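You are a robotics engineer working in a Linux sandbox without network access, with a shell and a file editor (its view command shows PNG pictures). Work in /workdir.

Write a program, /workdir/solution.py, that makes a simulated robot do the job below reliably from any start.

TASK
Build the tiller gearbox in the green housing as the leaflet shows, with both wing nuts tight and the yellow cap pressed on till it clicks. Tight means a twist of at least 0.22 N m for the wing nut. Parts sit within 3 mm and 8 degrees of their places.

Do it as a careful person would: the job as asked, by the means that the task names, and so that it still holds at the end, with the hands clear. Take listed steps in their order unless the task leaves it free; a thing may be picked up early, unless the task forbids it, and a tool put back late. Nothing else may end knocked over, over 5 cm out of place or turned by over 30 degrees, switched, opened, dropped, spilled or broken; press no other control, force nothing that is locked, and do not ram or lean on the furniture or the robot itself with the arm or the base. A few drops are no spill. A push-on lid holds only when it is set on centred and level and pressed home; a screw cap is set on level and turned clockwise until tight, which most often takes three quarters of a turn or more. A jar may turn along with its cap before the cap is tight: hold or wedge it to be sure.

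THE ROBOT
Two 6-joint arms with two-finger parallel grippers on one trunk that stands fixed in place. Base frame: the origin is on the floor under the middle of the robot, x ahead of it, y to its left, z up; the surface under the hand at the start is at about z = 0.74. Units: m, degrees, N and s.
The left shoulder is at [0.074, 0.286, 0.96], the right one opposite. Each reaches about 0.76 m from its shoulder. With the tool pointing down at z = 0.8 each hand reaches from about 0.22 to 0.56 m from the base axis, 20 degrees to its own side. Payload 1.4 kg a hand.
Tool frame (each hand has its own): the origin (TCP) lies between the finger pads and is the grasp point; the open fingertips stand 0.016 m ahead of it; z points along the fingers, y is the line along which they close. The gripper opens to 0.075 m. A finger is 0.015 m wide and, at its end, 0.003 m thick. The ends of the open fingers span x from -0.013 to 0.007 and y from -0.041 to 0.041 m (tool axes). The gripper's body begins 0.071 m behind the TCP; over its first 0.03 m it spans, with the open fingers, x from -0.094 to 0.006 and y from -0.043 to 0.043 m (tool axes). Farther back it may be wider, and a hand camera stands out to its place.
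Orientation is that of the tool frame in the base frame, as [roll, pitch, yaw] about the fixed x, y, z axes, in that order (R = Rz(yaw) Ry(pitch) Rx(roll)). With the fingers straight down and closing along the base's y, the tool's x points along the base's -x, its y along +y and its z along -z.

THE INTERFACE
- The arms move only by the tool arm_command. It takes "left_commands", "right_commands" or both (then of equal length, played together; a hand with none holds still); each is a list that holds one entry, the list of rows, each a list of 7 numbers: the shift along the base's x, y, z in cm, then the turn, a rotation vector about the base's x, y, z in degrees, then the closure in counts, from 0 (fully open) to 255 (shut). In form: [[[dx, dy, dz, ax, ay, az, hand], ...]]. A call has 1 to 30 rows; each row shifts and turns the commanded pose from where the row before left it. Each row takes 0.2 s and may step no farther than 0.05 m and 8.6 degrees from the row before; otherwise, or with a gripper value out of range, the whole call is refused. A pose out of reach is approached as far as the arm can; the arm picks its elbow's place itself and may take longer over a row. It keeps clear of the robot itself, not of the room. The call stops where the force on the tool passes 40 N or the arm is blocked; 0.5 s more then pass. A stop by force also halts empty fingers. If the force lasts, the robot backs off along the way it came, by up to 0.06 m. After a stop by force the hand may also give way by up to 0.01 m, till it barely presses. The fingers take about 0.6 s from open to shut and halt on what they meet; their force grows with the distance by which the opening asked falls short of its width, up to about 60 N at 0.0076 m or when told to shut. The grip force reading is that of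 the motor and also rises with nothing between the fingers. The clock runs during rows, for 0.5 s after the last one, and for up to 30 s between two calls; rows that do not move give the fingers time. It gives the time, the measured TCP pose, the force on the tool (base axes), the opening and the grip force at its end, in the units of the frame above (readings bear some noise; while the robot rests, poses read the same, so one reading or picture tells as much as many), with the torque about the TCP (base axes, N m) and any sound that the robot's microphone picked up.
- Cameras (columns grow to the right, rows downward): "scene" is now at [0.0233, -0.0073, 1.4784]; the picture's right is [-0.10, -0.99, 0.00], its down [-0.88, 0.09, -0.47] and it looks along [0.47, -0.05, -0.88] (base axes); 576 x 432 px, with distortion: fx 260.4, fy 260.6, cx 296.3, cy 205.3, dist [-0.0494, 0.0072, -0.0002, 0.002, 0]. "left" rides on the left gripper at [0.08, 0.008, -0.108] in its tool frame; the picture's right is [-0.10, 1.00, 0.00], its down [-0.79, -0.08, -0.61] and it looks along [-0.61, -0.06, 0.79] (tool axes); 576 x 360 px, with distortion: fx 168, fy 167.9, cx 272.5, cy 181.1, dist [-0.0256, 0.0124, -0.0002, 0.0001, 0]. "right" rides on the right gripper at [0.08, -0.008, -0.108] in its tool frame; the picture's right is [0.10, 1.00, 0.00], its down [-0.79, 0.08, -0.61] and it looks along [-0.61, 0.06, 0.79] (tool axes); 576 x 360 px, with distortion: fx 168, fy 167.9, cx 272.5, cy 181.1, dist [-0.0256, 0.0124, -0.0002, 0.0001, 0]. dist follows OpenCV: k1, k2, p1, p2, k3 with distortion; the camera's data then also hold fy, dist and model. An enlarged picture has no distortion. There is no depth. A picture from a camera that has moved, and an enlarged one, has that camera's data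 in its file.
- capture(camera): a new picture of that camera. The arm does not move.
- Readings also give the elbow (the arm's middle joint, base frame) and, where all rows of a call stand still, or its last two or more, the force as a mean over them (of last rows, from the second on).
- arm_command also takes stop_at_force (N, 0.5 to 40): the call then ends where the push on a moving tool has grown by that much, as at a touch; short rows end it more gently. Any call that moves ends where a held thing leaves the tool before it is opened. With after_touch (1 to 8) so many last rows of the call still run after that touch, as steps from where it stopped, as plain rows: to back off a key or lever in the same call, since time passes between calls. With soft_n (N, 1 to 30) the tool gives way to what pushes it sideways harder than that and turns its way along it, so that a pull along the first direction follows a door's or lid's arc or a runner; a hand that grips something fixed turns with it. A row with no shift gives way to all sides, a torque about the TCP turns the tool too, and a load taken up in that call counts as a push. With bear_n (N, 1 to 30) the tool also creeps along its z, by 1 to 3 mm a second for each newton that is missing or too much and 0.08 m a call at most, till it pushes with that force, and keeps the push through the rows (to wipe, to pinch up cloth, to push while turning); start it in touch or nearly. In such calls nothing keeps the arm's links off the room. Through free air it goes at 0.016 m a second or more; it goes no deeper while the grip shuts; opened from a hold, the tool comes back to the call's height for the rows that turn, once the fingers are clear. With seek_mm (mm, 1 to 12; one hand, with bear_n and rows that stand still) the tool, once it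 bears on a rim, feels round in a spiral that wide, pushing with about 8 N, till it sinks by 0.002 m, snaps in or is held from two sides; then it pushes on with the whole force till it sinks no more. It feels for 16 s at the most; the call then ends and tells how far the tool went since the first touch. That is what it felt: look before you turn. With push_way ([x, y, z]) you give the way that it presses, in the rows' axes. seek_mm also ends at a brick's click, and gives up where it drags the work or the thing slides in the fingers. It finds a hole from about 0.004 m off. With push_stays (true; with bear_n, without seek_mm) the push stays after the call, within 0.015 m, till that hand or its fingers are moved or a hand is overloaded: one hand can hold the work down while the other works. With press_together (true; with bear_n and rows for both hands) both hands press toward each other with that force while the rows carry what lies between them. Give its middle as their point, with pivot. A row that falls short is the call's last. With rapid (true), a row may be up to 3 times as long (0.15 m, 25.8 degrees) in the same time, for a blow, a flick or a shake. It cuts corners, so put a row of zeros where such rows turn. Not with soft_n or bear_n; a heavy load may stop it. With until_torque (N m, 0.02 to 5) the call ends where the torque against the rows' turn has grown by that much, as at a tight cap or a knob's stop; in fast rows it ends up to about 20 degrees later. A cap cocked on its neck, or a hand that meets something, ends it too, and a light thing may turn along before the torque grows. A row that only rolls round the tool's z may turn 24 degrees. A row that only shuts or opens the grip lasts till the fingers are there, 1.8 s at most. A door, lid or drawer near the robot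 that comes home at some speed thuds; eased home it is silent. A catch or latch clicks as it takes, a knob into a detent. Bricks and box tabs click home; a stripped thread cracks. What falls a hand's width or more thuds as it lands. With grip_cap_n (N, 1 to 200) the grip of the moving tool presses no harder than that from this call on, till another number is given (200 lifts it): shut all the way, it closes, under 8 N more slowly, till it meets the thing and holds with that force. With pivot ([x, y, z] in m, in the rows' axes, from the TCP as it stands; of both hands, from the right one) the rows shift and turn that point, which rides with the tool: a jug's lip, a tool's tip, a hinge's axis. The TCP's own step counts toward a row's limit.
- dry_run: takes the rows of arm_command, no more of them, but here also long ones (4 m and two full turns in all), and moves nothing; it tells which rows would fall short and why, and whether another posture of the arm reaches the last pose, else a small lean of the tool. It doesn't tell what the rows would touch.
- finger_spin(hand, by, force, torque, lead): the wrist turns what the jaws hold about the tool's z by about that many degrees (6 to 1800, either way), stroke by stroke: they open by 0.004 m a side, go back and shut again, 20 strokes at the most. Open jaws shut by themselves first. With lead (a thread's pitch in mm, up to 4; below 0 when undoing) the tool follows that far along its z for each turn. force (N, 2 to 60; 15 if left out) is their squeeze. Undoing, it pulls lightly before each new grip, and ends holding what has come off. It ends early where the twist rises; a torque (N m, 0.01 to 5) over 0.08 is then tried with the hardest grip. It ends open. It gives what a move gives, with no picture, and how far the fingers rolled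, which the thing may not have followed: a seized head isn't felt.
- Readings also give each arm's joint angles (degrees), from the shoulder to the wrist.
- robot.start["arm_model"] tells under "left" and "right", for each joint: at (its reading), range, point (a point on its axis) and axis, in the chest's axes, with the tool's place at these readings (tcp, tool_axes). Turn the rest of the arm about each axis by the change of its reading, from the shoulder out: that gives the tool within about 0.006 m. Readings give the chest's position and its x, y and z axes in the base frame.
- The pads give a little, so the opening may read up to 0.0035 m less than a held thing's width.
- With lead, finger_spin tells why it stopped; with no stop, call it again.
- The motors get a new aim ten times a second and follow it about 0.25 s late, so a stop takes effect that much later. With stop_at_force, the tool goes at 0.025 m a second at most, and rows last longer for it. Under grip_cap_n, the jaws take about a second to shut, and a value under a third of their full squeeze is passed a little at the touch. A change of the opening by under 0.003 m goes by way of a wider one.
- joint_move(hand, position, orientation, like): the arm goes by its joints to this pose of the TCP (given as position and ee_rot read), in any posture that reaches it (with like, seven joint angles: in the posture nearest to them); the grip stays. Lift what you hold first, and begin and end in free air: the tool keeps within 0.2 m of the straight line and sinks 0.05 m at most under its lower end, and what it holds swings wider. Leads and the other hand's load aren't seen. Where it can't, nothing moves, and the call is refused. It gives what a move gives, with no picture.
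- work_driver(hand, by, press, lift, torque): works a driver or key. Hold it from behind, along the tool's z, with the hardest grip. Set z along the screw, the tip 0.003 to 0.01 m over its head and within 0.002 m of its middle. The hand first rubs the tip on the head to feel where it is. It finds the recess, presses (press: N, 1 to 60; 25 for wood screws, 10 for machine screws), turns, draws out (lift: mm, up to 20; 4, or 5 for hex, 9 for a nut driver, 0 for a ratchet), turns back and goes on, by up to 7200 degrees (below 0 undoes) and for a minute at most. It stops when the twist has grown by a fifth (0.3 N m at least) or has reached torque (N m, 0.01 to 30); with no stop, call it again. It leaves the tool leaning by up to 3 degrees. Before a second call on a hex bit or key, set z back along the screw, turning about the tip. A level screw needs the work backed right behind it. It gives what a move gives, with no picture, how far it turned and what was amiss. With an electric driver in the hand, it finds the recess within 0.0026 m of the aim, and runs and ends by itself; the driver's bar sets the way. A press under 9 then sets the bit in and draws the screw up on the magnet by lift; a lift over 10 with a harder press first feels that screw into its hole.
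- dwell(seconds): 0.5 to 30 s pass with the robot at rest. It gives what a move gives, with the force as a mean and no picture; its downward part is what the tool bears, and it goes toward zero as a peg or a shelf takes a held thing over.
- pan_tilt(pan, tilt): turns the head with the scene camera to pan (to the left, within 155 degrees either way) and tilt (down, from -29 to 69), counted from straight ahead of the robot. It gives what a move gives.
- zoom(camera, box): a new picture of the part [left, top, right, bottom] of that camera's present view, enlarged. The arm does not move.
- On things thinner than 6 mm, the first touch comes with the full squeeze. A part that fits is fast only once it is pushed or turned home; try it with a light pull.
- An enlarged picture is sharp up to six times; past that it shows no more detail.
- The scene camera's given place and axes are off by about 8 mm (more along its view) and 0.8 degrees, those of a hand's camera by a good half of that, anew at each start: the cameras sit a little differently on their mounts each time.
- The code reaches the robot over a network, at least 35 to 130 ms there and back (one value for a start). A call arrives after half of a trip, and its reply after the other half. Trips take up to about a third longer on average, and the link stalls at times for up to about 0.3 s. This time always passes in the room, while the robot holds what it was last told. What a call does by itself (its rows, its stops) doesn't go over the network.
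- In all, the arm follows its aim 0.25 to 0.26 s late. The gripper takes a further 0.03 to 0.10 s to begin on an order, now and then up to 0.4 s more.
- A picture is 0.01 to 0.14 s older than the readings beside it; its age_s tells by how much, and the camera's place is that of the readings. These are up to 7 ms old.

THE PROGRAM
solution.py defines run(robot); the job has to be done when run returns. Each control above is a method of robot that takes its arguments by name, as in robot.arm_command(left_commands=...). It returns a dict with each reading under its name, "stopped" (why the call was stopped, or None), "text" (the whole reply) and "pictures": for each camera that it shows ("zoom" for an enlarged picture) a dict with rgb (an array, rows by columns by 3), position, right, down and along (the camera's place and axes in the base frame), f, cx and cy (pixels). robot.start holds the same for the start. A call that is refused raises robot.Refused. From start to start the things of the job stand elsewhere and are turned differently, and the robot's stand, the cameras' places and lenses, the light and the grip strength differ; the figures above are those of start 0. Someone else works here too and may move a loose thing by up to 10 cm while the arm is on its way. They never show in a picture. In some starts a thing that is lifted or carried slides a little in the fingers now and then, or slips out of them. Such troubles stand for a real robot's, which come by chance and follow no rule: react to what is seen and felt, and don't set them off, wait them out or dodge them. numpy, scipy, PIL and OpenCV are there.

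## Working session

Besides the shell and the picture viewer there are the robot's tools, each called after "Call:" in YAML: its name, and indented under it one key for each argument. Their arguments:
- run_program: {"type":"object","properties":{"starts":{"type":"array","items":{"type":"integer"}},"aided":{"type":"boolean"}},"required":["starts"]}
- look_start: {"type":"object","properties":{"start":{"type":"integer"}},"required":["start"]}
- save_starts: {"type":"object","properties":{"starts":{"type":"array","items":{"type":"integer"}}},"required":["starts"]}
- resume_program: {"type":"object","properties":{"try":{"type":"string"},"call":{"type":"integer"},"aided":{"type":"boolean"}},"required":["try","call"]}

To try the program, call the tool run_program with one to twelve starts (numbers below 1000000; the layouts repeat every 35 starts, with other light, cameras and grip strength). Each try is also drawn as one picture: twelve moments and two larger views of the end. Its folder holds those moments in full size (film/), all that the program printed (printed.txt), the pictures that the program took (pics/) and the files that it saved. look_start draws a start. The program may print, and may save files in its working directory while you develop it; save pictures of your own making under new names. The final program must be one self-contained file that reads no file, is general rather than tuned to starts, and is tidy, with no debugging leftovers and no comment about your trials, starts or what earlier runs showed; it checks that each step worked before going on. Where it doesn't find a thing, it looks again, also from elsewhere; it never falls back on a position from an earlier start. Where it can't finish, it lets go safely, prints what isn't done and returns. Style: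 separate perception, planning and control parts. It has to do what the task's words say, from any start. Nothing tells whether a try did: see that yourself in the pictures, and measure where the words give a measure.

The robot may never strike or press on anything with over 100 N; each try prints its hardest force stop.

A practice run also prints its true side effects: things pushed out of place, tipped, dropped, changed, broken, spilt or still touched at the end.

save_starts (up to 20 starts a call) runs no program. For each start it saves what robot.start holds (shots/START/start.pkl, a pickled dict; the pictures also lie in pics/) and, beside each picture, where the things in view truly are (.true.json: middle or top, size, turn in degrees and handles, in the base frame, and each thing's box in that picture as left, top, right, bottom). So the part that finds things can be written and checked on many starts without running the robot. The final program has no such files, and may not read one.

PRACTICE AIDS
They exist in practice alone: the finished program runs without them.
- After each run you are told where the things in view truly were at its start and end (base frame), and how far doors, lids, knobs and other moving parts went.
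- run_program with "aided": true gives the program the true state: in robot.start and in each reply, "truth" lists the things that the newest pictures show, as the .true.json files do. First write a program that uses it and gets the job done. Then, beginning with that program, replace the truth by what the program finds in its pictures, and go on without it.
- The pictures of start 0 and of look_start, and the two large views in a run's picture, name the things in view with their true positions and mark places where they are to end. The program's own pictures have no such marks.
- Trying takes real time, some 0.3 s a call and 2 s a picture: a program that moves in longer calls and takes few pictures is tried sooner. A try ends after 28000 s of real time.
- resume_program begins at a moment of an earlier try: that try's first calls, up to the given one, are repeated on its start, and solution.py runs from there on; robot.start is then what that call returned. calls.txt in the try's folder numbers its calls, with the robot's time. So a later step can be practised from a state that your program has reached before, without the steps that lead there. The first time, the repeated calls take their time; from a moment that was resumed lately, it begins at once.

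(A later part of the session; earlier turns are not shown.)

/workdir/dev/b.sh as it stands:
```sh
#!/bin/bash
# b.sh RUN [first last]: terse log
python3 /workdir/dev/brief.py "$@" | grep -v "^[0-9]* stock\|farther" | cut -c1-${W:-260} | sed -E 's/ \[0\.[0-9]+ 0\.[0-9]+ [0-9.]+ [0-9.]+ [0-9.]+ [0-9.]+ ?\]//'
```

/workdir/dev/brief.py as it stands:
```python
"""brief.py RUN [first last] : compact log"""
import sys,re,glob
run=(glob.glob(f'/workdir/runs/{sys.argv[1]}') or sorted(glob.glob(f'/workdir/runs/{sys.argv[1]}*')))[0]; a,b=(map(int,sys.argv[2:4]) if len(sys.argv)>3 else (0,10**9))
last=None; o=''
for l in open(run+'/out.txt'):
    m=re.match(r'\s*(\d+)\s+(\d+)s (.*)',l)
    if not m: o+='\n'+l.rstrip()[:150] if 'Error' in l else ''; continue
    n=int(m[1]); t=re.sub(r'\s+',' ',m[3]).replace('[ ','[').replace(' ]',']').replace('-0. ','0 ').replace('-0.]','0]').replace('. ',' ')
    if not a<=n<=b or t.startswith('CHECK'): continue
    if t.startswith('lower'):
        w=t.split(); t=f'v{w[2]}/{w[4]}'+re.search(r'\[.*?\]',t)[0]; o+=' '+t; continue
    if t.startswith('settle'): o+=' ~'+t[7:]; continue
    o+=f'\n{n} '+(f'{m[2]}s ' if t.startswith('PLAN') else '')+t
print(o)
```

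```bash
cd /workdir && cat src/h_arm.py src/j_job.py
```

```text
# ======================================================================================
# Control: cameras and arms
# ======================================================================================

class Camera:
    """Takes enlarged pictures of places in the room."""

    def __init__(self, robot, name, picture):
        self.robot, self.name = robot, name
        self.f, self.centre = picture["f"], np.array([picture["cx"], picture["cy"]])
        self.size, self.wood = np.array(picture["rgb"].shape[1::-1], float), wood_tint(picture)

    def zoom(self, camera_pose, point, half_width):
        """A picture round a point, at least half_width wide to each side of it."""
        p = apply(inv(camera_pose), point)
        half = np.clip(self.f * half_width / max(p[2], 0.03), self.size[0] / 13, self.size[0] / 3) * self.size / self.size[0]
        slope = p[:2] / max(p[2], 0.03)
        middle = np.clip(slope * (1 - 0.03 * min(slope @ slope, 2)) * self.f + self.centre, half, self.size - half)
        box = np.r_[middle - half, middle + half].tolist()
        return dict(self.robot.zoom(camera=self.name, box=box)["pictures"]["zoom"], wood=self.wood)


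class Head:
    """The scene camera, held in one direction."""

    def __init__(self, robot):
        robot.pan_tilt(pan=0, tilt=62)
        picture = robot.capture(camera="scene")["pictures"]["scene"]
        self.camera, self.pose = Camera(robot, "scene", picture), stated_pose(picture)

    def look(self, point, half_width):
        return View(self.camera.zoom(self.pose, point, half_width), self.pose)

    def level(self, T):
        """Correct the camera's pose so that a thing seen at T stands level on the table; returns its pose then."""
        seen = inv(self.pose) @ T
        self.pose = turned_about(self.pose, self.pose[:3, 3], swing(T[:3, 2], UP))
        along = self.pose[:3, 2]
        self.pose = shifted(self.pose, along * (TABLE_Z - (self.pose @ seen)[2, 3]) / along[2])
        return self.pose @ seen


class Arm:
    """One arm. Poses given to it are true ones: it learns from pictures how far its joints are from their readings."""

    ROW_SHIFT, ROW_TURN = 0.04, 8.0
    # How large its errors may be: lasting offsets of the joints, the base frame's place, and the joints' play.
    DOUBT = np.r_[np.radians([1, 1, 1.5, 2, 2, 2]), freedom((9, 9, 3), (0.25, 0.25, 0.8)),
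                  np.radians([0.15, 0.15, 0.2, 0.35, 0.35, 0.5])]
    STICKING, FADING = np.radians([0.3, 0.6, -1.1, 0.5, 0.4, 0.4]), (1.4, -1.25, 1.1, -0.9, 0.6, -0.3, 0)

    def __init__(self, robot, side):
        start = robot.start
        self.robot, self.side = robot, side
        self.kinematics = Kinematics(start["arm_model"][side], start["chest position"])
        self.camera = Camera(robot, side, start["pictures"][side])
        self.errors, self.doubt = np.zeros(18), np.diag(self.DOUBT ** 2)
        self.closure, self.sag, self.heard = 0, np.zeros(6), ""
        self.note(start)
        self.aim, self.last_seen = self.read, self.joints
        self.stated_mount = inv(self.read) @ stated_pose(start["pictures"][side])
        self.mount = self.stated_mount
        outward = np.sign(self.kinematics.base[1])
        self.home = pose((0.218, outward * 0.423, 1.03), tool_rotation(outward * 38, 15))

    def note(self, reply):
        rotation = Rotation.from_euler("xyz", reply[self.side + "_ee_rot"], degrees=True).as_matrix()
        self.read = pose(reply[self.side + "_position"], rotation)
        self.joints = np.radians(reply[self.side + "_joint angles"])[Kinematics.JOINTS]
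        self.opening = reply[self.side + "_gripper_width"]
        self.force = np.array(reply[self.side + "_ft_force"])
        self.torque = np.array(reply[self.side + "_ft_torque"])
        self.heard += str(reply.get("heard") or "")
        if reply.get("heard") or reply.get("stopped"): LOG("HEARD", reply.get("heard"), str(reply.get("stopped"))[:90])

    @property
    def offsets(self):
        return self.errors[:6] + self.errors[12:]

    @property
    def frame(self):
        """Where the robot's base frame lies in the frame of the survey."""
        return stepped(np.eye(4), self.errors[6:12])

    def true_pose(self, q):
        return self.frame @ self.kinematics.forward(q + self.offsets)

    @property
    def T(self):
        """Where the tool truly is."""
        return self.true_pose(self.joints) @ inv(self.kinematics.forward(self.joints)) @ self.read

    def solve(self, T):
        """The joint readings at which the tool truly has each pose."""
        return self.kinematics.inverse(inv(self.frame) @ T) - self.offsets

    def aim_for(self, T, shake=0.0):
        """The commanded pose that brings the tool to a true pose; shake adds a share of the joints' sticking."""
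        q = self.solve(T) + self.sag + shake * self.STICKING
        if np.isnan(q).any():
            raise Trouble("a pose is out of reach")
        return self.kinematics.forward(self.kinematics.limited(q, 0.7))

    def miss(self, T, point):
        """How far a point of the tool is from where the pose T puts it."""
        return apply(T, point) - apply(self.T, point)

    # ---------------------------------------------------------------- pictures

    def look(self, point, half_width):
        picture = self.camera.zoom(self.T @ self.mount, point, half_width)
        self.read = stated_pose(picture) @ inv(self.stated_mount)
        view = View(picture, self.T @ self.mount)
        view.blockers = [(Gripper(self.opening), self.T)]
        return view

    def calibrate(self):
        """Find how the camera sits on the hand, from the open fingers; against another ground if they do not show well."""
        best = Fit(np.eye(4), 0.45)
        for way in ((0.07, 0, 0), (0.05, -0.06 * np.sign(self.home[1, 3]), 0), None):
            self.note(self.robot.dwell(seconds=0.5))
            picture = self.camera.zoom(self.mount, np.zeros(3), 0.07)
            self.stated_mount = inv(self.read) @ stated_pose(picture)
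            guesses = [pose(self.stated_mount[:3, 2] * depth * MM) for depth in range(-32, 33, 4)]
            fit = locate(View(picture, self.stated_mount), Gripper(self.opening), guesses, 0.018, freedom(8, 0.5), keep=6)
            best = max(best, fit, key=lambda fit: fit.score)
            LOG("calibrate %.2f" % fit.score, (fit.T[:3, 3] / MM).round(1))
            if best.score > 0.68 or way is None:
                break
            self.move([shifted(self.T, way)])
        self.mount = inv(best.T) @ self.stated_mount

    def reconcile(self, expected, seen, middle, doubt, blur=np.zeros(3)):
        """Share the gap between a thing's expected pose and the one that the arm makes it out to have.

        `doubt` is the gap's covariance, about the thing's middle, for a faultless arm and picture; `blur` is a shift
        by which the picture may deceive. Returns the thing's pose as it is to be taken now.
        """
        moved = np.degrees(np.abs(self.joints - self.last_seen).max())
        if moved > 0.05:
            kept = np.r_[np.ones(12), np.full(6, 0.7 * np.exp(-moved / 25))]
            self.errors, self.last_seen = self.errors * kept, self.joints
            self.doubt = self.doubt * np.outer(kept, kept) + np.diag((1.001 - kept ** 2) * self.DOUBT ** 2)
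        before, point = self.T, apply(seen, middle)
        by_joints = self.kinematics.jacobian(self.joints + self.offsets, apply(inv(self.frame), point))
        by_frame = np.eye(6)
        by_frame[:3, 3:] = np.cross(np.eye(3), point).T
        J = np.c_[by_joints, by_frame, by_joints]
        blur = np.pad(np.outer(blur, blur), (0, 3))
        trust = np.linalg.inv(J @ self.doubt @ J.T + doubt + blur)
        surprise = trust @ difference(expected @ pose(middle), seen @ pose(middle))
        self.errors = self.errors + self.doubt @ J.T @ surprise
        self.doubt = self.doubt - self.doubt @ J.T @ trust @ J @ self.doubt
        return shifted(self.T @ inv(before) @ seen, (blur @ surprise)[:3])

    # ---------------------------------------------------------------- motion

    def rows_to(self, target, last, pace):
        """Commanded poses, a row apart, on a straight line."""
        shift, angle = gap(target, last)
        n = max(1, int(np.ceil(max(shift / self.ROW_SHIFT, angle / self.ROW_TURN) / pace)))
        return [blend(last, target, (k + 1) / n) for k in range(n)]

    def send(self, steps, **options):
        """Play rows through commanded poses; a number among them is a row that sets the fingers to that opening."""
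        rows, last = [], self.aim
        for step in steps:
            if np.ndim(step) == 0:
                self.closure, step = closure_for(step), last
            for aim in self.rows_to(step, last, 3 if options.get("rapid") else 1.05):
                change, last = difference(aim, last), aim
                rows.append((aim, [*np.r_[change[:3] * 100, np.degrees(change[3:])].round(5).tolist(), self.closure]))
        for first in range(0, len(rows), 30):
            aims, batch = zip(*rows[first:first + 30])
            try:
                reply = self.robot.arm_command(**{self.side + "_commands": [list(batch)]}, **options)
            except self.robot.Refused as refusal:
                raise Trouble(f"a move was refused: {refusal}")
            self.note(reply)
            short = "out of reach" in reply["text"]
            self.aim = self.read if reply["stopped"] or short else aims[-1]
            if short:
                raise Trouble("the arm fell short of a pose")
            if reply["stopped"]:
                break
        return reply

    def rows_through(self, path, pace=1.0, start=None):
        """Commanded poses, a row apart, on lines through true poses that are as straight as the joints' ranges allow."""
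        aims = [self.aim if start is None else start]
        for target in path:
            aims += self.rows_to(self.aim_for(target), aims[-1], pace)
        q = self.kinematics.inverse(np.array(aims[1:]))
        bent = self.kinematics.forward(self.kinematics.limited(q, 0.7))
        return [aim if np.isnan(other).any() else other for aim, other in zip(aims[1:], bent)]

    def follow(self, steps, **options):
        """Play rows that nothing should stop."""
        reply = self.send(steps, **options)
        if reply["stopped"]:
            raise Trouble("the arm was stopped: " + str(reply["stopped"]))

    def move(self, path, pace=1.0):
        """Go through true poses in free air."""
        self.follow(self.rows_through(path, pace))

    def swing_home(self):
        """Go from the pose at the start, high over the table, to where the arm hides nothing."""
        ends = self.joints, self.solve(self.home)
        self.move(self.true_pose(np.linspace(*ends, 2 + int(np.degrees(np.abs(ends[1] - ends[0])).max() / 6))[1:]))

    def learn(self, T, share):
        """Take a share of what is missing to the pose T for the joints' sag."""
        self.sag += share * np.nan_to_num(self.solve(T) - self.solve(self.T)).clip(-0.04, 0.04)

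    def place(self, path, pace=0.25):
        """Move, and end with a fading shake that frees the joints from their friction."""
        self.follow(self.rows_through(path, pace) + [self.aim_for(path[-1], shake) for shake in self.FADING])

    def settle(self, path, points, within):
        """Move in free air, and correct the aim until some points of the tool are in place."""
        for share in (0.7, 0.5, 0.35, 0.3):
            self.place(path)
            path = path[-1:]
            self.learn(path[0], share)
            LOG("settle", (self.miss(path[0], points) / MM).round(1).ravel())
            if np.linalg.norm(self.miss(path[0], points) * [1, 1, 0.4], axis=-1).max() < within:
                break

    def lower(self, T, point, until=0.0, most_lag=4 * MM):
        """Go straight down to `until` above the pose T, or till something bears the tool; returns the height left."""
        left = level = -self.miss(T, point)[2]
        while left - level < most_lag and left > until:
            self.follow([self.aim_for(raised(T, level - 7 * MM * min(k / 4, 1)), shake)
                         for k, shake in enumerate((1.0, -1.0, 1.0, -0.8, 0.4, 0), 1)])
            level, left = level - 7 * MM, -self.miss(T, point)[2]
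            LOG("lower", "left %.1f level %.1f" % (left / MM, level / MM), (self.miss(T, point)[:2] / MM).round(1), self.force)
        return left


def closure_for(opening):
    return int(np.clip(round(255 * (1 - opening / (FULL_OPENING * MM))), 0, 255))


# ======================================================================================
# The job
# ======================================================================================

class Job:
    """Fills the seats in the leaflet's order, and starts afresh from a look round when a step goes wrong."""

    def __init__(self, robot):
        arms = [Arm(robot, side) for side in ("left", "right")]
        for arm in arms:
            arm.swing_home()
            arm.calibrate()
        head = Head(robot)
        self.survey = Survey(head)
        self.bench = self.survey.bench
        self.planner = Planner(self.bench, arms)
        self.hands = {arm: Hand(arm, head, self.bench, self.planner) for arm in arms}

    def hand_of(self, arm):
        """A hand that is ready for work, with the other one out of its way."""
        for other in self.hands.values():
            if other.arm is not arm:
                other.park()
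        if not self.hands[arm].aligned:
            self.hands[arm].align()
        return self.hands[arm]

    def take_stock(self, thorough):
        """Find all loose parts, from close by where the scene camera does not show them."""
        bench = self.bench
        for hand in self.hands.values():
            hand.park()
        doubtful, spots = self.survey.look_round()
        LOG("stock", *["%s %.2f %s t%.0f;" % (p.kind.name, p.score, p.middle, p.tilt) for p in bench.loose])
        for point in bench.hiding_places([part.middle for part in doubtful if bench.missing(part.kind)], spots, thorough):
            if not any(bench.missing(kind) for kind in SMALL_KINDS):
                break
            lookout = self.planner.lookout(point)
            if lookout:
                doubtful = self.hand_of(lookout[0]).scan(lookout[1], point, doubtful)
                LOG("scanned", point, [kind.name for kind in SMALL_KINDS if bench.missing(kind)])
        for part in sorted(doubtful, key=lambda part: -part.weight):
            bench.add(part, 0.65)

    def step(self, seat):
        """Move one part toward filling a seat. A strained plan is dropped if it was made before its arm's errors were known."""
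        plan = self.planner.next_move(seat)
        if not plan:
            for part in [part for part in self.bench.loose if part.kind is seat.kind]:
                self.bench.forget(part)
            raise Trouble("no hand can take a " + seat.kind.name + " to its place")
        LOG("PLAN", seat.name, plan.arm.side, "cost %.1f" % plan.cost, plan.part.kind.name, plan.part.middle, "lean %.0f" % angle_between((plan.part.T @ plan.grip)[:3, 2], -UP), "" if plan.seat else plan.goal[:3, 3])
        well_founded, hand = self.hands[plan.arm].aligned or plan.cost < 2, self.hand_of(plan.arm)
        try:
            if well_founded and plan.seat and seat.kind is NUT:
                NutTurner(hand, plan).screw_on()
            elif well_founded and hand.pick(plan):
                hand.insert(plan) if plan.seat else hand.put_down(plan.goal)
        except Lost:
            self.bench.forget(plan.part)
            raise

    def free_hands(self):
        """Get both hands clear and empty."""
        for hand in self.hands.values():
            for attempt in range(4):
                try:
                    hand.withdraw(as_it_came=attempt % 2)
                    if hand.part:
                        hand.put_down(self.planner.resting_place(hand.arm, hand.part, hand.held, hand.source))
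                    hand.park()
                    break
                except Trouble as trouble:
                    print(f"While getting clear: {trouble}.")

    def fill(self, seat):
        """Work at a seat till its part is in place, or till too much has gone wrong; tells whether it is filled."""
        troubles, stale = 0, False
        for _ in range(20):
            self.planner.whim = 2.0 * min(troubles, 3)
            try:
                if stale or not any(part.kind is seat.kind for part in self.bench.loose):
                    self.take_stock(thorough=troubles > 1)
                stale = False
                self.step(seat)
            except Trouble as trouble:
                print(f"At the {seat.name}: {trouble}.")
                LOG("TROUBLE", seat.name, trouble)
                troubles, stale = troubles + 1, True
                self.free_hands()
            if self.bench.filled(seat) or troubles > 7:
                break
        return self.bench.filled(seat)


def run(robot):
    left = list(SEATS)
    try:
        job = Job(robot)
        while left and job.fill(left[0]):
            left.pop(0)
        job.free_hands()
    except Trouble as trouble:
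        print("Giving up:", trouble)
    print("Not done: " + ", ".join(seat.name for seat in left) if left else "The gearbox is built.")
```

```bash
cd /workdir && cat src/g_planner.py src/c_robot.py src/c_seats.py
```

```text
# ======================================================================================
# Planning: grips and ways
# ======================================================================================

SPINS, PITCHES = np.arange(0, 360, 15.0), np.arange(-180, 180, 5.0)
BACK_OFF, LIFT, NUT_OPENING = 0.035, 0.03, 0.05
LONG_STROKE, SHORT_STROKE = 195, 120


@functools.lru_cache(None)
def probes(opening_mm):
    return Gripper(opening_mm * MM).probes()


def hand_room(tools, opening, things, enough=0.012):
    """How far the hand stays from things at each pose."""
    points, room = probes(round(opening / MM))
    gripper, robot = points[:, 0] < 0.01, Thing(ROBOT_MARGIN, pose(TABLE_Z * UP))
    return np.minimum(clearance(spread(tools, points), things, room, enough),
                      clearance(spread(tools, points[gripper][::2]), [robot], room[gripper][::2], enough))


def way_out(T, opening):
    """A pose, drawn back along the fingers as far as is needed for the hand to rise past the robot's plate."""
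    for out in [T] + [backed(T, back) for back in np.arange(0.015, 0.15, 0.015)]:
        if hand_room(np.array([raised(out, z) for z in np.arange(0.02, 0.15, 0.01)]), opening, []).min() > 0.006:
            return out
    return T


@functools.lru_cache(None)
def own_costs(kind, hold):
    """For each pitch, the cost of a hold: high at the pads' edge, infinite where the fingers strike the part."""
    grips = hold.grips((hold.spins or (90,))[:1], PITCHES)[0]
    room = kind.shape.distance(spread(grips, probes(round(hold.opening / MM - 4))[0])).min(-1)
    x, _, z = np.moveaxis(spread(np.linalg.inv(grips), hold.line) / MM, -1, 0)
    inside = np.min([FRONT_X - x, TIP_Z - z, (x - np.interp(-z, -FINGER[:, 0], FINGER[:, 1])) / 1.37], axis=0).max(-1)
    costs = hold.cost + (np.maximum(5.5 - inside, 0) / 1.2) ** 2 * (kind is not GASKET)
    return np.where((room > 0.6 * MM) & (PITCHES >= hold.pitches[0]) & (PITCHES <= hold.pitches[1]), costs, np.inf)


def on_table(kind, R, spot):
    """The pose of a part that touches the table with its middle over a spot."""
    height = -((kind.skin - kind.shape.middle) @ R[2]).min()
    return pose(np.r_[spot[:2], TABLE_Z + height] - R @ kind.shape.middle, R)


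def come_to_rest(kind, T):
    """How a part will lie after it is let go on the table."""
    tilt = min((0, *kind.tilts), key=lambda tilt: abs(tilt - angle_between(T[:3, 2], UP)))
    axis = turn(UP, heading(T[:3, 2])) @ turn([0, 1, 0], tilt) @ UP
    return on_table(kind, swing(T[:3, 2], axis) @ T[:3, :3], apply(T, kind.shape.middle))


class Transfer:
    """One way to move a part: the arm, the hold, the grip in the part's frame and the part's pose at the end.

    stroke: by how many degrees the hand can turn the part clockwise from there. seat: None if it goes to the table.
    """

    def __init__(self, part, arm, hold, grip, goal, cost, stroke):
        self.part, self.arm, self.hold, self.grip, self.goal = part, arm, hold, grip, goal
        self.cost, self.stroke, self.seat = cost, stroke, None


class Planner:
    """Chooses grips and ways that the arms can reach and that keep clear of all on the bench."""

    def __init__(self, bench, arms):
        self.bench, self.arms = bench, arms
        self.whim, self.dice, self.rated = 0.0, np.random.default_rng(0), {}

    def others(self, part):
        return [thing for thing in self.bench.things + self.bench.walls if thing is not part]

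    def rate(self, part, tools, opening, rise, drop=0.0, wanted=True):
        """The cost, for each arm, of holding a part with the tool at each pose and rising with it.

        A random share of `whim` is added, so that a step that has failed is tried in another way.
        """
        lean = np.degrees(np.arccos(np.clip(-tools[..., 2, 2], -1, 1)))
        chosen = (lean < 66) & (np.abs(tools[..., 2, 1]) < 0.72) & wanted
        tools, costs = tools[chosen], np.full((len(self.arms), *lean.shape), np.inf)
        poses = np.array([tools, backed(tools, BACK_OFF), raised(tools, rise)])
        slack = np.array([arm.kinematics.slack(arm.solve(poses)).min(0) for arm in self.arms])
        rated = np.where(slack > 2.5, (np.maximum(20 - slack, 0) / 11) ** 2 + 2 * np.maximum(5 - slack, 0), np.inf)
        reached = np.isfinite(rated).any(0)
        room = hand_room(raised(poses[:, reached], drop), opening, self.others(part), 0.008).min(0) / MM
        rated[:, reached] += np.where(room > -1.5, 3 / (room.clip(0) + 1) + 5 * np.maximum(0.6 - room, 0), np.inf)
        costs[:, chosen] = rated + (lean[chosen] / 28) ** 2 + self.whim * self.dice.random(rated.shape) ** 0.3
        return costs

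    def rate_spins(self, part, hold, goal, opening, rise, drop):
        """The costs of holding a part at its goal for all spins and pitches, remembered while one move is planned."""
        key = (part, *hold.at, *hold.pad, goal.tobytes(), opening)
        if key not in self.rated:
            self.rated[key] = self.rate(part, goal @ hold.grips(SPINS, PITCHES), opening, rise, drop)
        return self.rated[key]

    def transfers(self, part, T, goals, rise=LIFT, drop=0.0, any_spin=False, stroke=0, righting=()):
        """For each goal that can be reached, the cheapest way to take a part there from the pose T.

        With any_spin the part may end turned about its axis. With a stroke, the open hand must be able to turn that far.
        """
        best = {}
        for hold in (*HOLDS[part.kind], *righting):
            if hold.cost and any(plan.cost < 3 + hold.cost for plan in best.values()):
                break
            # The first spin keeps the fingers level on a leaning part.
            spins = hold.spins or SPINS + (heading(T[2, :2]) if abs(T[2, 2]) < 0.99 else 0)
            grips, opening, own = hold.grips(spins, PITCHES), hold.opening, own_costs(part.kind, hold)
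            picks = self.rate(part, T @ grips, opening, LIFT, wanted=np.isfinite(own)) + own
            free = any_spin and hold.axes[2, 2] == 1
            for k, goal in enumerate(goals if np.isfinite(picks).any() else ()):
                if free:
                    places = self.rate_spins(part, hold, goal, NUT_OPENING if stroke else opening, rise, drop)
                    places = np.max([np.roll(places, n, axis=1) for n in range(stroke // 15 + 1)], axis=0)
                    totals = picks[:, :, None] + places[:, None]
                else:
                    totals = (picks + self.rate(part, goal @ grips, opening, rise, drop, np.isfinite(picks).any(0)))[:, :, None]
                arm, first, last, pitch = np.unravel_index(totals.argmin(), totals.shape)
                if totals.min() < (best[k].cost if k in best else np.inf):
                    end = goal @ spun(SPINS[last] - spins[first]) if free else goal
                    best[k] = Transfer(part, self.arms[arm], hold, grips[first, pitch], end, totals.min(), stroke)
        return sorted(best.values(), key=lambda plan: plan.cost)

    def to_seat(self, part, T, seat):
        """The best way to take a part from the pose T straight to its seat, or None."""
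        goals = [self.bench.housing.T @ seat.T @ spun(spin) for spin in seat.spins or (0,)]
        plans = [plan for stroke in ((LONG_STROKE, SHORT_STROKE) if seat.kind is NUT else (0,))
                 for plan in self.transfers(part, T, goals, seat.travel + 0.012, seat.drop, seat.spins is None, stroke)]
        for plan in plans:
            plan.seat, plan.cost = seat, plan.cost + 5 * (plan.stroke == SHORT_STROKE)
        return min(plans, key=lambda plan: plan.cost, default=None)

    def free_spots(self, part):
        """A few roomy places on the table that both arms, or one of them, reach with ease."""
        grid = apply(self.bench.housing.T, [(x, y, 0.005) for x in np.arange(-0.45, 0.46, 0.02) for y in np.arange(-0.18, 0.15, 0.02)])
        room = clearance(grid[:, None], self.others(part), enough=0.15, floor=0) - part.shape.extent.min()
        crowding = np.where((room > 0.014) & (grid[:, 0] > 0.2), 0.06 / room.clip(0.01), np.inf)
        strain = np.array([((np.linalg.norm((grid - arm.kinematics.base)[:, :2], axis=1) - 0.33) / 0.1) ** 2 for arm in self.arms])
        spots = []
        for costs in (strain.max(0), *strain, strain.max(0)):
            costs = costs + crowding + sum(9.0 * (np.linalg.norm(grid - spot, axis=1) < 0.07) for spot in spots)
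            spots += [grid[costs.argmin()]] if np.isfinite(costs.min()) else []
        return spots

    def to_table(self, part, R, any_spin):
        """Ways to put a part down on a free spot, with the attitude R turned to any heading."""
        kind, level = part.kind, abs(R[2, 2]) > 0.99
        headings = [0] if level and any_spin else np.arange(0, 360, 30)
        goals = [on_table(kind, turn(UP, angle) @ R, spot) for spot in self.free_spots(part) for angle in headings]
        goals = [T for T in goals if clearance(apply(T, kind.skin), self.others(part), floor=0) > 0.008]
        return self.transfers(part, part.T, goals, any_spin=any_spin, righting=RIGHTING_HOLDS.get(kind, ()) if part.tilt > 70 else ())

    def steps_aside(self, part):
        """Ways to put a part down so that it is easier to take: upright, else nearer to that, else as it lies."""
        kind = part.kind
        if part.tilt < 30:
            yield self.to_table(part, np.eye(3), kind.period < 90)
        for tilt in (0, *kind.releases):
            if min(tilt, 70) + 8 < part.tilt < tilt + 110:
                yield self.to_table(part, turn([0, 1, 0], tilt) @ turn(UP, np.copysign(90, part.T[2, 1])), kind is not NUT or not tilt)
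        if part.tilt > 30:
            yield self.to_table(part, come_to_rest(kind, part.T)[:3, :3], False)

    def by_way_of_table(self, part, seat):
        """The best first step for a part that has to be put down on its way, with the cost of the whole way."""
        best = None
        for rank, steps in enumerate(self.steps_aside(part)):
            for step in steps[:30]:
                if best and step.cost + 4 > best.cost:
                    break
                then = self.to_seat(part, come_to_rest(part.kind, step.goal), seat)
                step.cost += 2 + then.cost if then else 50 + 20 * rank
                best = step if not best or step.cost < best.cost else best
                if then and then.cost < 4:
                    return best
        return best

    def next_move(self, seat):
        """What to move next so that a seat gets filled: its part, or else something in that part's way; or None."""
        parts, self.rated = [part for part in self.bench.loose if part.kind is seat.kind], {}
        parts = list(filter(self.bench.on_housing, parts)) or parts
        plans = list(filter(None, (self.to_seat(part, part.T, seat) for part in parts)))
        if all(plan.cost > 7 for plan in plans) and seat.kind is not GASKET:
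            plans += filter(None, (self.by_way_of_table(part, seat) for part in parts))
        for part in parts if not plans else ():
            for other in self.bench.loose:
                if other.kind not in (seat.kind, GASKET) and clearance(part.middle[None], [other], enough=0.06, floor=0) < 0.06:
                    plans += next(filter(None, self.steps_aside(other)), [])[:1]
        return min(plans, key=lambda plan: plan.cost, default=None)

    def resting_place(self, arm, part, held, source):
        """Where a part can be put down as it sits in the hand: where it came from, or on a free spot."""
        kind, angles = part.kind, np.arange(0, 360, 30)
        tilt = kind.tilts[0] if kind in MESHES else 0
        goals = [on_table(kind, turn(UP, a) @ turn([0, 1, 0], tilt) @ turn(UP, spin), spot)
                 for spot in self.free_spots(part) for a in angles for spin in (angles if tilt else [0])]
        goals = [T for T in goals if clearance(apply(T, kind.skin), self.others(part), floor=0) > 0.008]
        if kind in LARGE_KINDS or not goals:
            return source
        costs = self.rate(part, np.array(goals) @ inv(held), arm.opening + 8 * MM, LIFT, 2 * MM)[self.arms.index(arm)]
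        return goals[costs.argmin()] if np.isfinite(costs.min()) else source

    def viewpoints(self, point, distance):
        """Tool poses from which a hand's camera looks down on a point past the fingers, and their costs for each arm."""
        sight, mount = turn([0, 1, 0], -16) @ UP, self.arms[0].mount[:3, 3]
        rotations = [tool_rotation(yaw, pitch) for yaw in np.arange(0, 360, 30) for pitch in (-15, 0, 15, 30)]
        tools = np.array([pose(point - R @ (distance * sight + mount), R) for R in rotations])
        return tools, self.rate(None, tools, 0.075, 0) + [(angle_between(R @ sight, -UP) / 15) ** 2 for R in rotations]

    def lookout(self, point):
        """An arm, and a pose from which it overlooks the table round a point; None if there is none."""
        tools, costs = self.viewpoints(point, 0.29)
        arm, k = np.unravel_index(costs.argmin(), costs.shape)
        return (self.arms[arm], tools[k]) if np.isfinite(costs.min()) else None

    def vantage(self, arm, point):
        """A pose from which an arm sees a point close by, and from another side than now."""
        tools, costs = self.viewpoints(point, 0.2)
        turned = np.array([angle_between(T[:3, 0], arm.T[:3, 0]) for T in tools])
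        return tools[(costs[self.arms.index(arm)] + 20 * (turned < 45) + 2 * self.dice.random(len(tools))).argmin()]

    def opening(self, part, tool, hold):
        """The widest useful opening with which the fingers get round a hold."""
        narrow = hand_room(tool, hold.opening, self.others(part), 0.003)
        for opening in np.arange(hold.width + 18 * MM, hold.opening, -4 * MM):
            if hand_room(tool, opening, self.others(part), 0.003) > narrow - 0.3 * MM:
                return opening
        return hold.opening

    def lifted(self, arm, T, z):
        """Joint angles for the pose T brought up to a height, and drawn toward the shoulder or tilted if need be."""
        T = raised(T, max(z - T[2, 3], 0))
        inward = unit((arm.kinematics.base - T[:3, 3]) * [1, 1, 0])
        options = arm.solve(np.array([shifted(T, inward * d) for d in np.arange(0, 0.15, 0.01)]))
        best = np.argmax(np.minimum(arm.kinematics.slack(options), 5) - 0.6 * np.arange(len(options)))
        return arm.kinematics.limited(options[best], 2.5)

    def route(self, arm, goal, opening, part=None, held=None):
        """Poses that lead the tool to a goal: out, up, across by the joints, down and in. `held` is the part's pose in the hand."""
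        here, things = arm.T, self.others(part)
        start, end = way_out(here, opening), way_out(goal, opening)
        best = None
        for z in min(start[2, 3], end[2, 3]) + np.arange(0.01 * self.whim, 0.26, 0.02):
            ends = np.array([self.lifted(arm, T, z) for T in (start, end)])
            if np.isnan(ends).any():
                continue
            rows = 1 + int(max(np.degrees(np.abs(ends[1] - ends[0])).max() / 6, gap(*arm.true_pose(ends))[0] / 0.03))
            across = arm.true_pose(np.linspace(*ends, 3 * rows + 1))
            room = hand_room(across, opening, things, 0.016).min()
            if held is not None:
                room = min(room, clearance(spread(across @ held, part.kind.skin), things, enough=0.016).min())
            if best is None or room > best[0] + MM:
                best = room, across
            if room > 0.015:
                break
        if best is None or best[0] < 0.002:
            raise Trouble("there is no clear way")
        return [start] * (start is not here) + [*best[1][::3], end] + [goal] * (end is not goal)


# The gripper in the tool's frame, in mm. Sections are given as z, the least x, and the finger's thickness.
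TIP_Z, FRONT_X, FULL_OPENING = 16.0, 6.5, 75.2
FINGER = np.array([(TIP_Z, -5.0, 3.0), (-9, -28.5, 7.3), (-38, -58, 20.0), (-50, -94, 24.0), (-62, -94, 24.0)])
FINGER_OUTLINE = np.array([[(6.3, 3.62, 11.5), (6.3, 6.98, -8)], [(6.3, 8.24, -13), (6.3, 13.17, -25)],
                           [(3, 0.1, 16), (-4, 0.1, 16)], [(-8, 0.1, 12.58), (-18, 0.1, 1.58)],
                           [(6.45, 0.6, 15.5), (6.72, 2.6, 15.5)]])
HAND_BOXES = (((-94, -43, -95), (6.5, 43, -62)), ((-75, -31, -200), (-13, 31, -95)),
              ((68, -24, -137), (106, 24, -99)), ((-13, -14, -128), (68, 14, -116)))


class Gripper:
    """The fingers at one opening, with the hand behind them."""

    middle, reach = np.zeros(3), 0.13

    def __init__(self, opening):
        self.inner = opening / MM / 2
        self.corners = [np.vstack([self.section(z, side) for z in ends]) * MM
                        for side in (1, -1) for ends in zip(FINGER[:, 0], FINGER[1:, 0])]
        self.corners.append(np.array(list(itertools.product(*zip(*HAND_BOXES[0])))) * MM)
        self.pieces = [ConvexHull(corners).equations for corners in self.corners]

    def section(self, z, side):
        """The four corners of a finger at one depth: front inner, front outer, back outer, back inner."""
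        back, thickness = (np.interp(-z, -FINGER[:, 0], FINGER[:, k]) for k in (1, 2))
        inner, outer = side * self.inner, side * (self.inner + thickness)
        return np.array([(FRONT_X, inner, z), (FRONT_X, outer, z), (back, outer, z), (back, inner, z)])

    def hides(self, points, eye, skin=-0.5 * MM):
        hidden = np.zeros(len(points), bool)
        for planes in self.pieces:
            start, slope = points @ planes[:, :3].T + planes[:, 3] + skin, (eye - points) @ planes[:, :3].T
            t = -start / np.where(np.abs(slope) < 1e-12, 1e-12, slope)
            hidden |= np.where(slope < 0, t, 0).max(1).clip(0) < np.where(slope >= 0, t, 1).min(1)
        return hidden

    def edges(self, eye):
        """The outline of the open fingers' ends as the hand camera sees it."""
        lines = [(line + [0, self.inner, 0]) * [1, side, 1] for side in (1, -1) for line in FINGER_OUTLINE]
        points = [np.linspace(a, b, 2 + int(np.linalg.norm(b - a) / 0.5)) for a, b in lines]
        return np.vstack(points) * MM, np.vstack([np.tile(unit(p[-1] - p[0]), (len(p), 1)) for p in points])

    def probes(self):
        """Points all over the surface, and the room that each one needs for the gaps between them."""
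        rings = []
        for side in (1, -1):
            for z in (TIP_Z, 13, 10, 6, 2, -3, -8, -14, -21, -29, -38, -50, -62):
                rings.append(ring(self.section(z, side), 3.5 + (TIP_Z - z) * 0.12))
        for low, high in HAND_BOXES:
            for z in np.linspace(low[2], high[2], 2 + (high[2] - low[2]) // 30):
                rings.append(ring([(low[0], low[1], z), (high[0], low[1], z), (high[0], high[1], z), (low[0], high[1], z)], 16))
        points = np.vstack(rings)
        return points * MM, np.clip((TIP_Z - points[:, 2]) * 0.07, 0, 7) * MM


def ring(corners, step):
    corners = np.asarray(corners, float)
    return np.vstack([np.linspace(a, b, 1 + int(np.linalg.norm(b - a) / step), endpoint=False)
                      for a, b in zip(corners, np.roll(corners, -1, 0))])


class Hold:
    """A place where the fingers can take a part, in mm. They close square to the z of `axes` in the part's frame.

    at: the point between the pads. span: how far the touched line runs from there along that z, to both sides.
    pad: how far toward the camera, and how far behind the fingertips, that point lies.
    spins: the headings that the hand may have about that z; any, if empty. spare: the least gap to each open finger.
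    scrapes: the part lies so low that the fingertips have to close along the table.
    """

    def __init__(self, at, width, span, pad, spins=(), cost=0.0, pitches=(-180, 180), axes=np.eye(3), spare=3.5, scrapes=False):
        self.at, self.width, self.spins, self.cost = np.array(at) * MM, width * MM, tuple(spins), cost
        self.opening, self.scrapes = (width + 2 * spare) * MM, scrapes
        self.pad, self.pitches, self.axes = np.array([pad[0], 0, TIP_Z - pad[1]]) * MM, pitches, axes
        self.line = self.at + np.outer(np.linspace(-span, span, 7) * MM, axes[:, 2])

    def grips(self, spins, pitches):
        """The tool's pose in the part's frame for each spin and pitch."""
        about = np.array([pose(self.at, self.axes @ turn(UP, spin)) for spin in spins])
        return about[:, None] @ np.array([pose(rotation=tool_rotation(0, pitch)) for pitch in pitches]) @ pose(-self.pad)


def tip_holds(z, width, span, cost=0.0, **limits):
    """Holds near the ends of the fingers: in the middle, deeper, and toward either corner for a pitched hand."""
    pads = (((0, 3.5), 0), ((-1, 6), 0.2), ((3, 3.5), 0.3), ((-3, 3.5), 0.3), ((-3.5, 2.5), 0.4), ((-3, 8), 0.4))
    return [Hold((0, 0, z), width, span, pad, cost=cost + extra, **limits) for pad, extra in pads]


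ALONG_WINGS = np.array([0, 180, 15, 195, -15, 165])
ASKEW_TO_WINGS = np.array([30, 210, -30, 150, 48, 228, -48, 132])
HOLDS = {
    BUSH: tip_holds(18, 25.6, 3) + tip_holds(6, 17.7, 4.5, 1.0),
    PINION: [Hold((0, 0, 66), 11.9, 11, (-3, 10)), *tip_holds(56, 11.9, 11, 1.0)[1:4]],
    DOUBLE: [Hold((0, 0, 55), 11.9, 6.5, (-2, 7))] + tip_holds(55, 11.9, 6.5, 0.6)[2:4],
    OUTPUT: [Hold((0, 0, 73), 11.9, 11, (-3, 10))],
    DOWEL: tip_holds(18, 10, 4) + tip_holds(12, 23.8, 2.5, 1.0, spins=(0, 180), axes=turn([1, 0, 0], 90))[:1],
    GASKET: [Hold((x, y, 0.7), 8.9, 0.7, (-0.5, behind), (0, 180), cost, scrapes=behind < 1) for behind, cost, places in
             ((3.5, 0, (-28, -21, 21, 28)), (3.5, 2, (-40, 40)), (0.4, 3, (-40, -21, 21, 40))) for x in places for y in (44.45, -44.45)],
    COVER: [Hold((SHAFT_X[1], 0, 35), 27.6, 7, (-2, 7))],
    NUT: [*tip_holds(6.5, 16, 4, spins=ALONG_WINGS)[:4],
          *(Hold((0, 0, 12.7), 37.2, 1, pad, ALONG_WINGS + 90, 1.5, (-25, 50)) for pad in ((-2.5, 8), (0, 5.5))),
          *tip_holds(6.5, 16, 4, 4.0, spins=ASKEW_TO_WINGS, spare=8.5)[:4]],
    CAP: tip_holds(6.5, 34, 4),
}
# Holds that serve only to stand a part up on the table.
RIGHTING_HOLDS = {
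    DOUBLE: tip_holds(25, 62.5, 5, 1.0)[1::4],
    OUTPUT: tip_holds(39, 66.5, 5, 1.0)[1::4],
    NUT: [*tip_holds(12.7, 37.2, 1, 4.5, spins=(90, 270)),
          *(Hold((0, 6 * s, 5.45), 10.9, 2, (0.7, 3.5), (0, 180), 0.0, (-25, 25), turn([1, 0, 0], -90 * s), 3) for s in (1, -1))],
}


class Seat:
    """Where a part belongs, in the housing's frame in mm.

    entry: the height of the part's origin at which it first meets the gearbox. drop: how far above its seat it
    may be let go. spins: the turns about its axis that it may have there; any, if None.
    """

    def __init__(self, name, kind, at, entry, drop, spins=None):
        self.name, self.kind, self.spins = name, kind, spins
        self.T, self.travel, self.drop = pose(np.array(at) * MM), (entry - at[2]) * MM, drop * MM


# For a gear: the gear that drives it, and the teeth of the two wheels that meet.
MESHES = {DOUBLE: (PINION, 12, 30), OUTPUT: (DOUBLE, 14, 32)}
COVER_Z = RIM_Z + GASKET_THICKNESS - 0.3
SEATS = [Seat(name + " bush", BUSH, (x, 0, 15.3), BOSS_Z, 4) for name, x in zip(("input", "middle", "output"), SHAFT_X)]
SEATS += [Seat(kind.name, kind, (x, 0, 17.3), 37, 2.5) for kind, x in zip((PINION, DOUBLE, OUTPUT), SHAFT_X)]
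SEATS += [Seat(name + " dowel", DOWEL, (0, y, 34.5), RIM_Z, 3.5) for name, y in (("far", DOWEL_Y), ("near", -DOWEL_Y))]
SEATS += [Seat("gasket", GASKET, (0, 0, RIM_Z), STUD_Z, 6, (0, 180)), Seat("cover", COVER, (0, 0, COVER_Z), 88, 2.5, (0,))]
SEATS += [Seat(name + " wing nut", NUT, (x, 0, COVER_Z + 23), STUD_Z, 0) for name, x in (("left", -STUD_X), ("right", STUD_X))]
SEATS += [Seat("cap", CAP, (SHAFT_X[1], 0, COVER_Z + 34), COVER_Z + 43, 4.5)]
```

```bash
cd /workdir && ls runs | tail -8 && bash dev/b.sh 043_start19 | grep -v "swing to" | grep -n -i -E "PLAN|TROUBLE|HEARD|gripped|stock" | tail -40
```

```text
037_start38
038_start3
039_start19
040_start19
041_start19
042_start19
043_start19
043_start2
55:127 gripped 11.2 of 11.9
65:147 291s PLAN double gear right cost 0.7 double gear [0.292 -0.21 0.782] lean 1 
67:153 gripped 11.4 of 11.9
76:171 326s PLAN output gear right cost 0.7 output gear [0.413 -0.336 0.794] lean 0 
78:175 gripped 11.5 of 11.9
80:179 HEARD None stopped in row 8 (right hand): the held thing left the tool; the commanded pose is now the
81:179 TROUBLE output gear the arm was stopped: stopped in row 8 (right hand): the held thing left the tool; the commanded pose is now the measured one
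87:200 456s PLAN output gear right cost 4.6 output gear [0.384 -0.329 0.781] lean 34 
89:206 gripped 11.4 of 11.9
97:224 506s PLAN far dowel right cost 0.7 dowel [0.422 -0.143 0.761] lean 1 
99:230 gripped 8.6 of 10.0
107:247 551s PLAN near dowel left cost 1.3 dowel [0.204 -0.08 0.752] lean 15 
110:257 gripped 8.8 of 10.0
122:276 620s PLAN gasket left cost 1.0 gasket [0.249 0.326 0.758] lean 0 
125:283 gripped 7.8 of 8.9
140:308 700s PLAN cover left cost 0.7 cover [0.44 0.301 0.762] lean 1 
143:316 gripped 26.5 of 27.6
155:341 802s PLAN left wing nut left cost 4.4 wing nut [0.527 0.031 0.75] lean 4 
157:346 gripped 14.7 of 16.0
177:403 HEARD None stopped in row 4 (left hand): the torque grew by the amount asked; the commanded pose is n
180:409 HEARD None stopped in row 9 (left hand): the torque grew by the amount asked; the commanded pose is n
182:411 1016s PLAN right wing nut left cost 12.1 wing nut [0.162 0.04 0.75] lean 31 [0.428 0.295 0.74]
184:417 gripped 34.3 of 16.0
185:418 TROUBLE right wing nut the fingers missed the wing nut
189:446 1175s PLAN right wing nut left cost 17.6 wing nut [0.17 0.039 0.749] lean 35 [0.428 0.295 0.74]
192:452 TROUBLE right wing nut the arm fell short of a pose
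193:469 1257s PLAN right wing nut left cost 21.0 wing nut [0.168 0.04 0.749] lean 27 [0.428 0.295 0.74]
195:472 TROUBLE right wing nut the arm fell short of a pose
196:489 1323s PLAN right wing nut left cost 22.2 wing nut [0.166 0.04 0.749] lean 32 [0.428 0.295 0.74]
198:496 gripped 14.2 of 16.0
199:497 TROUBLE right wing nut the arm fell short of a pose ~[1.5 1.2 -2.5] ~[0.8 0.5 0] v2.4/1.0[-2.5 1.6] v-0.9/-6.0[-0.9 1.8]
200:521 1439s PLAN right wing nut left cost 20.7 wing nut [0.209 0.074 0.75] lean 15 [0.428 0.295 0.74]
203:528 gripped 15.2 of 16.0
205:535 1523s PLAN right wing nut left cost 11.3 wing nut [0.429 0.295 0.749] lean 5 
207:540 gripped 14.7 of 16.0
226:594 HEARD None stopped in row 5 (left hand): the torque grew by the amount asked; the commanded pose is n
229:599 HEARD None stopped in row 10 (left hand): the torque grew by the amount asked; the commanded pose is 
231:601 1662s PLAN cap right cost 1.2 cap [0.304 -0.326 0.755] lean 1 
233:607 gripped 33.0 of 34.0
241:624 HEARD snap None
```

```bash
cd /workdir && grep -n -E "^(41[1-9]|44[6-9]|45[0-3]|469|47[0-3]|489|49[0-8]|52[1-9]|53[0-2]) " runs/043_start19/out.txt | cut -c1-260; grep -n "ROBOT_MARGIN" -r src; cat dev/devlog.py | head -50
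```

```text
src/g_planner.py:20:    gripper, robot = points[:, 0] < 0.01, Thing(ROBOT_MARGIN, pose(TABLE_Z * UP))
src/c_parts.py:102:ROBOT_MARGIN = Shape([Solid(17, 89, 146, half=(155, 445))], 50)
"""Logging proxy for development runs."""
import pickle, os, time, cv2, numpy as np
class Logged:
    def __init__(s, robot):
        s._r=robot; s.Refused=robot.Refused; s.start=robot.start; s.n=0
        os.makedirs('my',exist_ok=True); s.f=open('log.pkl','wb'); s._save('start',{},robot.start)
    def _save(s,name,kw,r,dt=0):
        q=dict(r); q['pictures']={}
        for c,p in r.get('pictures',{}).items():
            fn=f'my/{s.n:04d}_{kw.get("camera",c)}.png'
            cv2.imwrite(fn,np.ascontiguousarray(p['rgb'][:,:,::-1]),[cv2.IMWRITE_PNG_COMPRESSION,1])
            q['pictures'][c]={**{k:v for k,v in p.items() if k!='rgb'},'file':fn}
        pickle.dump((s.n,name,kw,q,dt),s.f); s.f.flush()
    def __getattr__(s,name):
        fn=getattr(s._r,name)
        def call(**kw):
            t=time.time(); r=fn(**kw); s.n+=1; s._save(name,kw,r,time.time()-t); return r
        return call
def load(run):
    out=[]
    with open(os.path.join(run,'log.pkl'),'rb') as f:
        while True:
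            try: out.append(pickle.load(f))
            except EOFError: break
    return out
def pic(run,entry):
    p=dict(next(iter(entry[3]['pictures'].values())))
    p['rgb']=cv2.imread(os.path.join(run,p['file']))[:,:,::-1].copy(); return p
```

```bash
cd /workdir && head -5 runs/043_start19/out.txt | cut -c1-200; awk '$1+0>=411 && $1+0<=535' runs/043_start19/out.txt | cut -c1-200 | head -90; cat dev/harness.py
```

```text
   3    6s calibrate 0.85 [ 2.1 -8.1  4.2]
   6    9s calibrate 0.92 [  6.4   1.9 -12.6]
  13   18s housing [0.367 0.026 0.74 ] -90.3 leaflet 0.70 [0.068 0.287 0.132] 3
  30   72s stock gasket 0.73 [0.249 0.326 0.758] t0; cover 0.69 [0.44  0.301 0.762] t1; dowel 0.69 [ 0.204 -0.08   0.752] t1; double gear 0.66 [ 0.292 -0.21   0.782] t1; bush 0.65 [0.255 0.022 0.751] 
  32   84s fix 0.80 1107 [ 9.5 -4.9  1.2 -1.2 -1.7  4.5] [0.22 0.25 0.56 0.38 0.41 0.18]
 411 1010s    nut 0.52 [-1.1  1.   0.4] lag 23
 411 1016s PLAN right wing nut left cost 12.1 wing nut [0.162 0.04  0.75 ] lean 31 [0.428 0.295 0.74 ]
 413 1023s find wing nut 0.50 240 [ 4.   1.6 -0.6 -2.2  0.3  0.9]
 414 1029s settle [-3.4 -0.2 -3.1]
 415 1037s settle [-3.4  0.8 -3.1]
 416 1047s settle [-3.8  3.6 -3.1]
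 417 1055s settle [-4.3  3.9 -3.1]
 417 1055s gripped 34.3 of 16.0
 418 1060s TROUBLE right wing nut the fingers missed the wing nut
 435 1094s stock cap 0.67 [ 0.304 -0.326  0.755] t1;
 437 1113s scanned [0.437 0.095 0.75 ] ['wing nut']
 441 1131s scanned [ 0.436 -0.045  0.75 ] ['wing nut']
 446 1147s scanned [0.185 0.05  0.75 ] []
 446 1175s PLAN right wing nut left cost 17.6 wing nut [0.17  0.039 0.749] lean 35 [0.428 0.295 0.74 ]
 449 1198s find wing nut 0.53 272 [-6.1  0.9  0.1 -3.3  2.4 -0.7]
 451 1200s find wing nut 0.52 275 [ 1.9  1.2  0.1  1.2 -0.5  0.2]
 452 1203s TROUBLE right wing nut the arm fell short of a pose
 469 1236s stock cap 0.67 [ 0.304 -0.326  0.755] t1; wing nut 0.58 [0.168 0.04  0.749] t3;
 469 1257s PLAN right wing nut left cost 21.0 wing nut [0.168 0.04  0.749] lean 27 [0.428 0.295 0.74 ]
 471 1272s find wing nut 0.48 247 [-1.7 -0.5  0.  -0.7 -0.1  0.3]
 472 1273s TROUBLE right wing nut the arm fell short of a pose
 489 1307s stock cap 0.67 [ 0.304 -0.326  0.755] t1; wing nut 0.58 [0.166 0.04  0.749] t3;
 489 1323s PLAN right wing nut left cost 22.2 wing nut [0.166 0.04  0.749] lean 32 [0.428 0.295 0.74 ]
 491 1337s find wing nut 0.51 270 [-0.4  0.3 -0.3  0.   0.5 -0.3]
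 492 1342s settle [-1.9  4.6 -2.7]
 493 1348s settle [-2.7  3.4 -1.8]
 494 1353s settle [-2.8  2.9 -1.5]
 495 1358s settle [-2.3  2.4 -3. ]
 496 1361s gripped 14.2 of 16.0
 497 1364s TROUBLE right wing nut the arm fell short of a pose
 501 1371s settle [ 1.5  1.2 -2.5]
 502 1373s settle [ 0.8  0.5 -0. ]
 503 1375s lower left 2.4 level 1.0 [-2.5  1.6] [-0.9  0.3 -0.1]
 504 1376s lower left -0.9 level -6.0 [-0.9  1.8] [0.7 0.  2.7]
 521 1402s stock wing nut 0.63 [0.209 0.074 0.75 ] t0; cap 0.67 [ 0.304 -0.326  0.755] t1;
 521 1439s PLAN right wing nut left cost 20.7 wing nut [0.209 0.074 0.75 ] lean 15 [0.428 0.295 0.74 ]
 523 1451s find wing nut 0.49 275 [-2.7 -2.2 -1.7  1.4 -0.1  0.4]
 525 1452s find wing nut 0.50 275 [-0.1  0.7 -0.9 -0.1  0.2 -0.2]
 526 1454s settle [ 2.   0.5 -2.4]
 527 1455s settle [-1.1  0.2 -1.6]
 528 1455s gripped 15.2 of 16.0
 530 1458s held wing nut 0.42 237 [-2.1  0.1 -0.1 -0.7  0.2 -0.8]
 530 1458s    farther 1.0 doubted 0.18
 532 1464s settle [ 0.4 -1.7  0. ]
 533 1465s lower left 0.9 level 1.0 [-0.2  0. ] [ 0.1  0.3 -0.5]
 534 1466s lower left -1.3 level -6.0 [-1.  -0.2] [-1.7  0.   2.2]
 535 1523s PLAN right wing nut left cost 11.3 wing nut [0.429 0.295 0.749] lean 5 
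"""Development harness: module from src, logging, overlays, checkpoints."""
import sys,types,pickle,os,time,io,traceback,numpy as np,cv2
sys.path.insert(0,'/workdir/dev')
import vis
from devlog import Logged
gen=types.ModuleType('gen'); sys.modules['gen']=gen; g=gen.__dict__
vis.use(g)
np.set_printoptions(precision=3,suppress=True,linewidth=200)
R=[None]; T0=time.time(); out=[None]
def LOG(*a):
    if out[0] is None: print(*a); return
    print(f'{R[0].n:4d} {time.time()-T0:4.0f}s',*a,file=out[0],flush=True)
g['LOG']=LOG
pending={}
_refine=g['refine']
def refine(views,shape,T,*a,**k):
    f=_refine(views,shape,T,*a,**k)
    v=views[0]
    if out[0] is not None and v.size[0]>=570 and len(views)==1:
        key=(id(v),id(shape))
        if key not in pending or pending[key][2].score<=f.score: pending[key]=(v,shape,f,v.pose.copy(),list(v.blockers),k.get('but'))
    return f
g['refine']=refine
def flush():
    byview={}
    for v,shape,f,P,B,but in pending.values(): byview.setdefault(id(v),[]).append((v,shape,f,P,B))
    for items in byview.values():
        v=items[0][0]
        if not hasattr(v,'tag') or v.tag[1]=='scene': continue
        keep=v.pose,v.blockers; v.pose,v.blockers=items[0][3],items[0][4]
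        items=sorted(items,key=lambda i:-i[2].score)[:2]
        im=vis.overlay(v,[(s,f.T) for _,s,f,_,_ in items]); v.pose,v.blockers=keep
        cv2.putText(im,f'{v.tag[0]} '+' '.join(f'{f.score:.2f}' for _,_,f,_,_ in items),(3,14),0,0.5,(255,255,0),1,cv2.LINE_AA)
        vis.save(f'dbg/{v.tag[0]:04d}.jpg',im)
    pending.clear()
_look=g['Arm'].look
def look(self,*a,**k):
    flush(); v=_look(self,*a,**k); v.tag=(R[0].n,self.side); return v
g['Arm'].look=look
_hlook=g['Head'].look
def hlook(self,*a,**k):
    flush(); v=_hlook(self,*a,**k); v.tag=(R[0].n,'head'); return v
g['Head'].look=hlook
_fp=g['View'].for_parts
def fp(self,*a,**k):
    v=_fp(self,*a,**k)
    if hasattr(self,'tag') and self.tag[1]!='head': v.tag=self.tag
    return v
g['View'].for_parts=fp
_follow=g['follow_part']
def follow(view,kind,*a,**k):
    f=_follow(view,kind,*a,**k)
    if out[0] is not None: pending[id(view),id(kind.shape)]=(view,kind.shape,f,view.pose.copy(),list(view.blockers),None)
    return f
g['follow_part']=follow
def named():
    d={}
    for n,o in g.items():
        if isinstance(o,(g['Shape'],g['Kind'])): d[n]=o
        if isinstance(o,g['Kind']): d[n+'.shape']=o.shape
    for k,s in enumerate(g['SEATS']): d[f'seat{k}']=s
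    for kind,hs in g['HOLDS'].items():
        for k,h in enumerate(hs): d[f'hold{kind.name}{k}']=h
    return d
def checkpoint(state,label=''):
    ids={id(o):n for n,o in named().items()}; ids[id(R[0])]='robot'
    class P(pickle.Pickler):
        def persistent_id(s,o): return ids.get(id(o))
    with open(f'ck_{R[0].n}.pkl','wb') as f: P(f).dump(state)
    LOG('CHECKPOINT',R[0].n,label)
def restore(fn):
    d=named(); d['robot']=R[0]
    class U(pickle.Unpickler):
        def persistent_load(s,i): return d[i]
    with open(fn,'rb') as f: return U(f).load()
def begin(robot,first=0):
    open('src.txt','w').write(vis.source()); R[0]=Logged(robot); R[0].n=first; out[0]=open('out.txt','w'); os.makedirs('dbg',exist_ok=True); return R[0]
def guarded(fn):
    try: fn()
    except Exception:
        LOG(traceback.format_exc()); print(traceback.format_exc()[-600:])
    flush()
```

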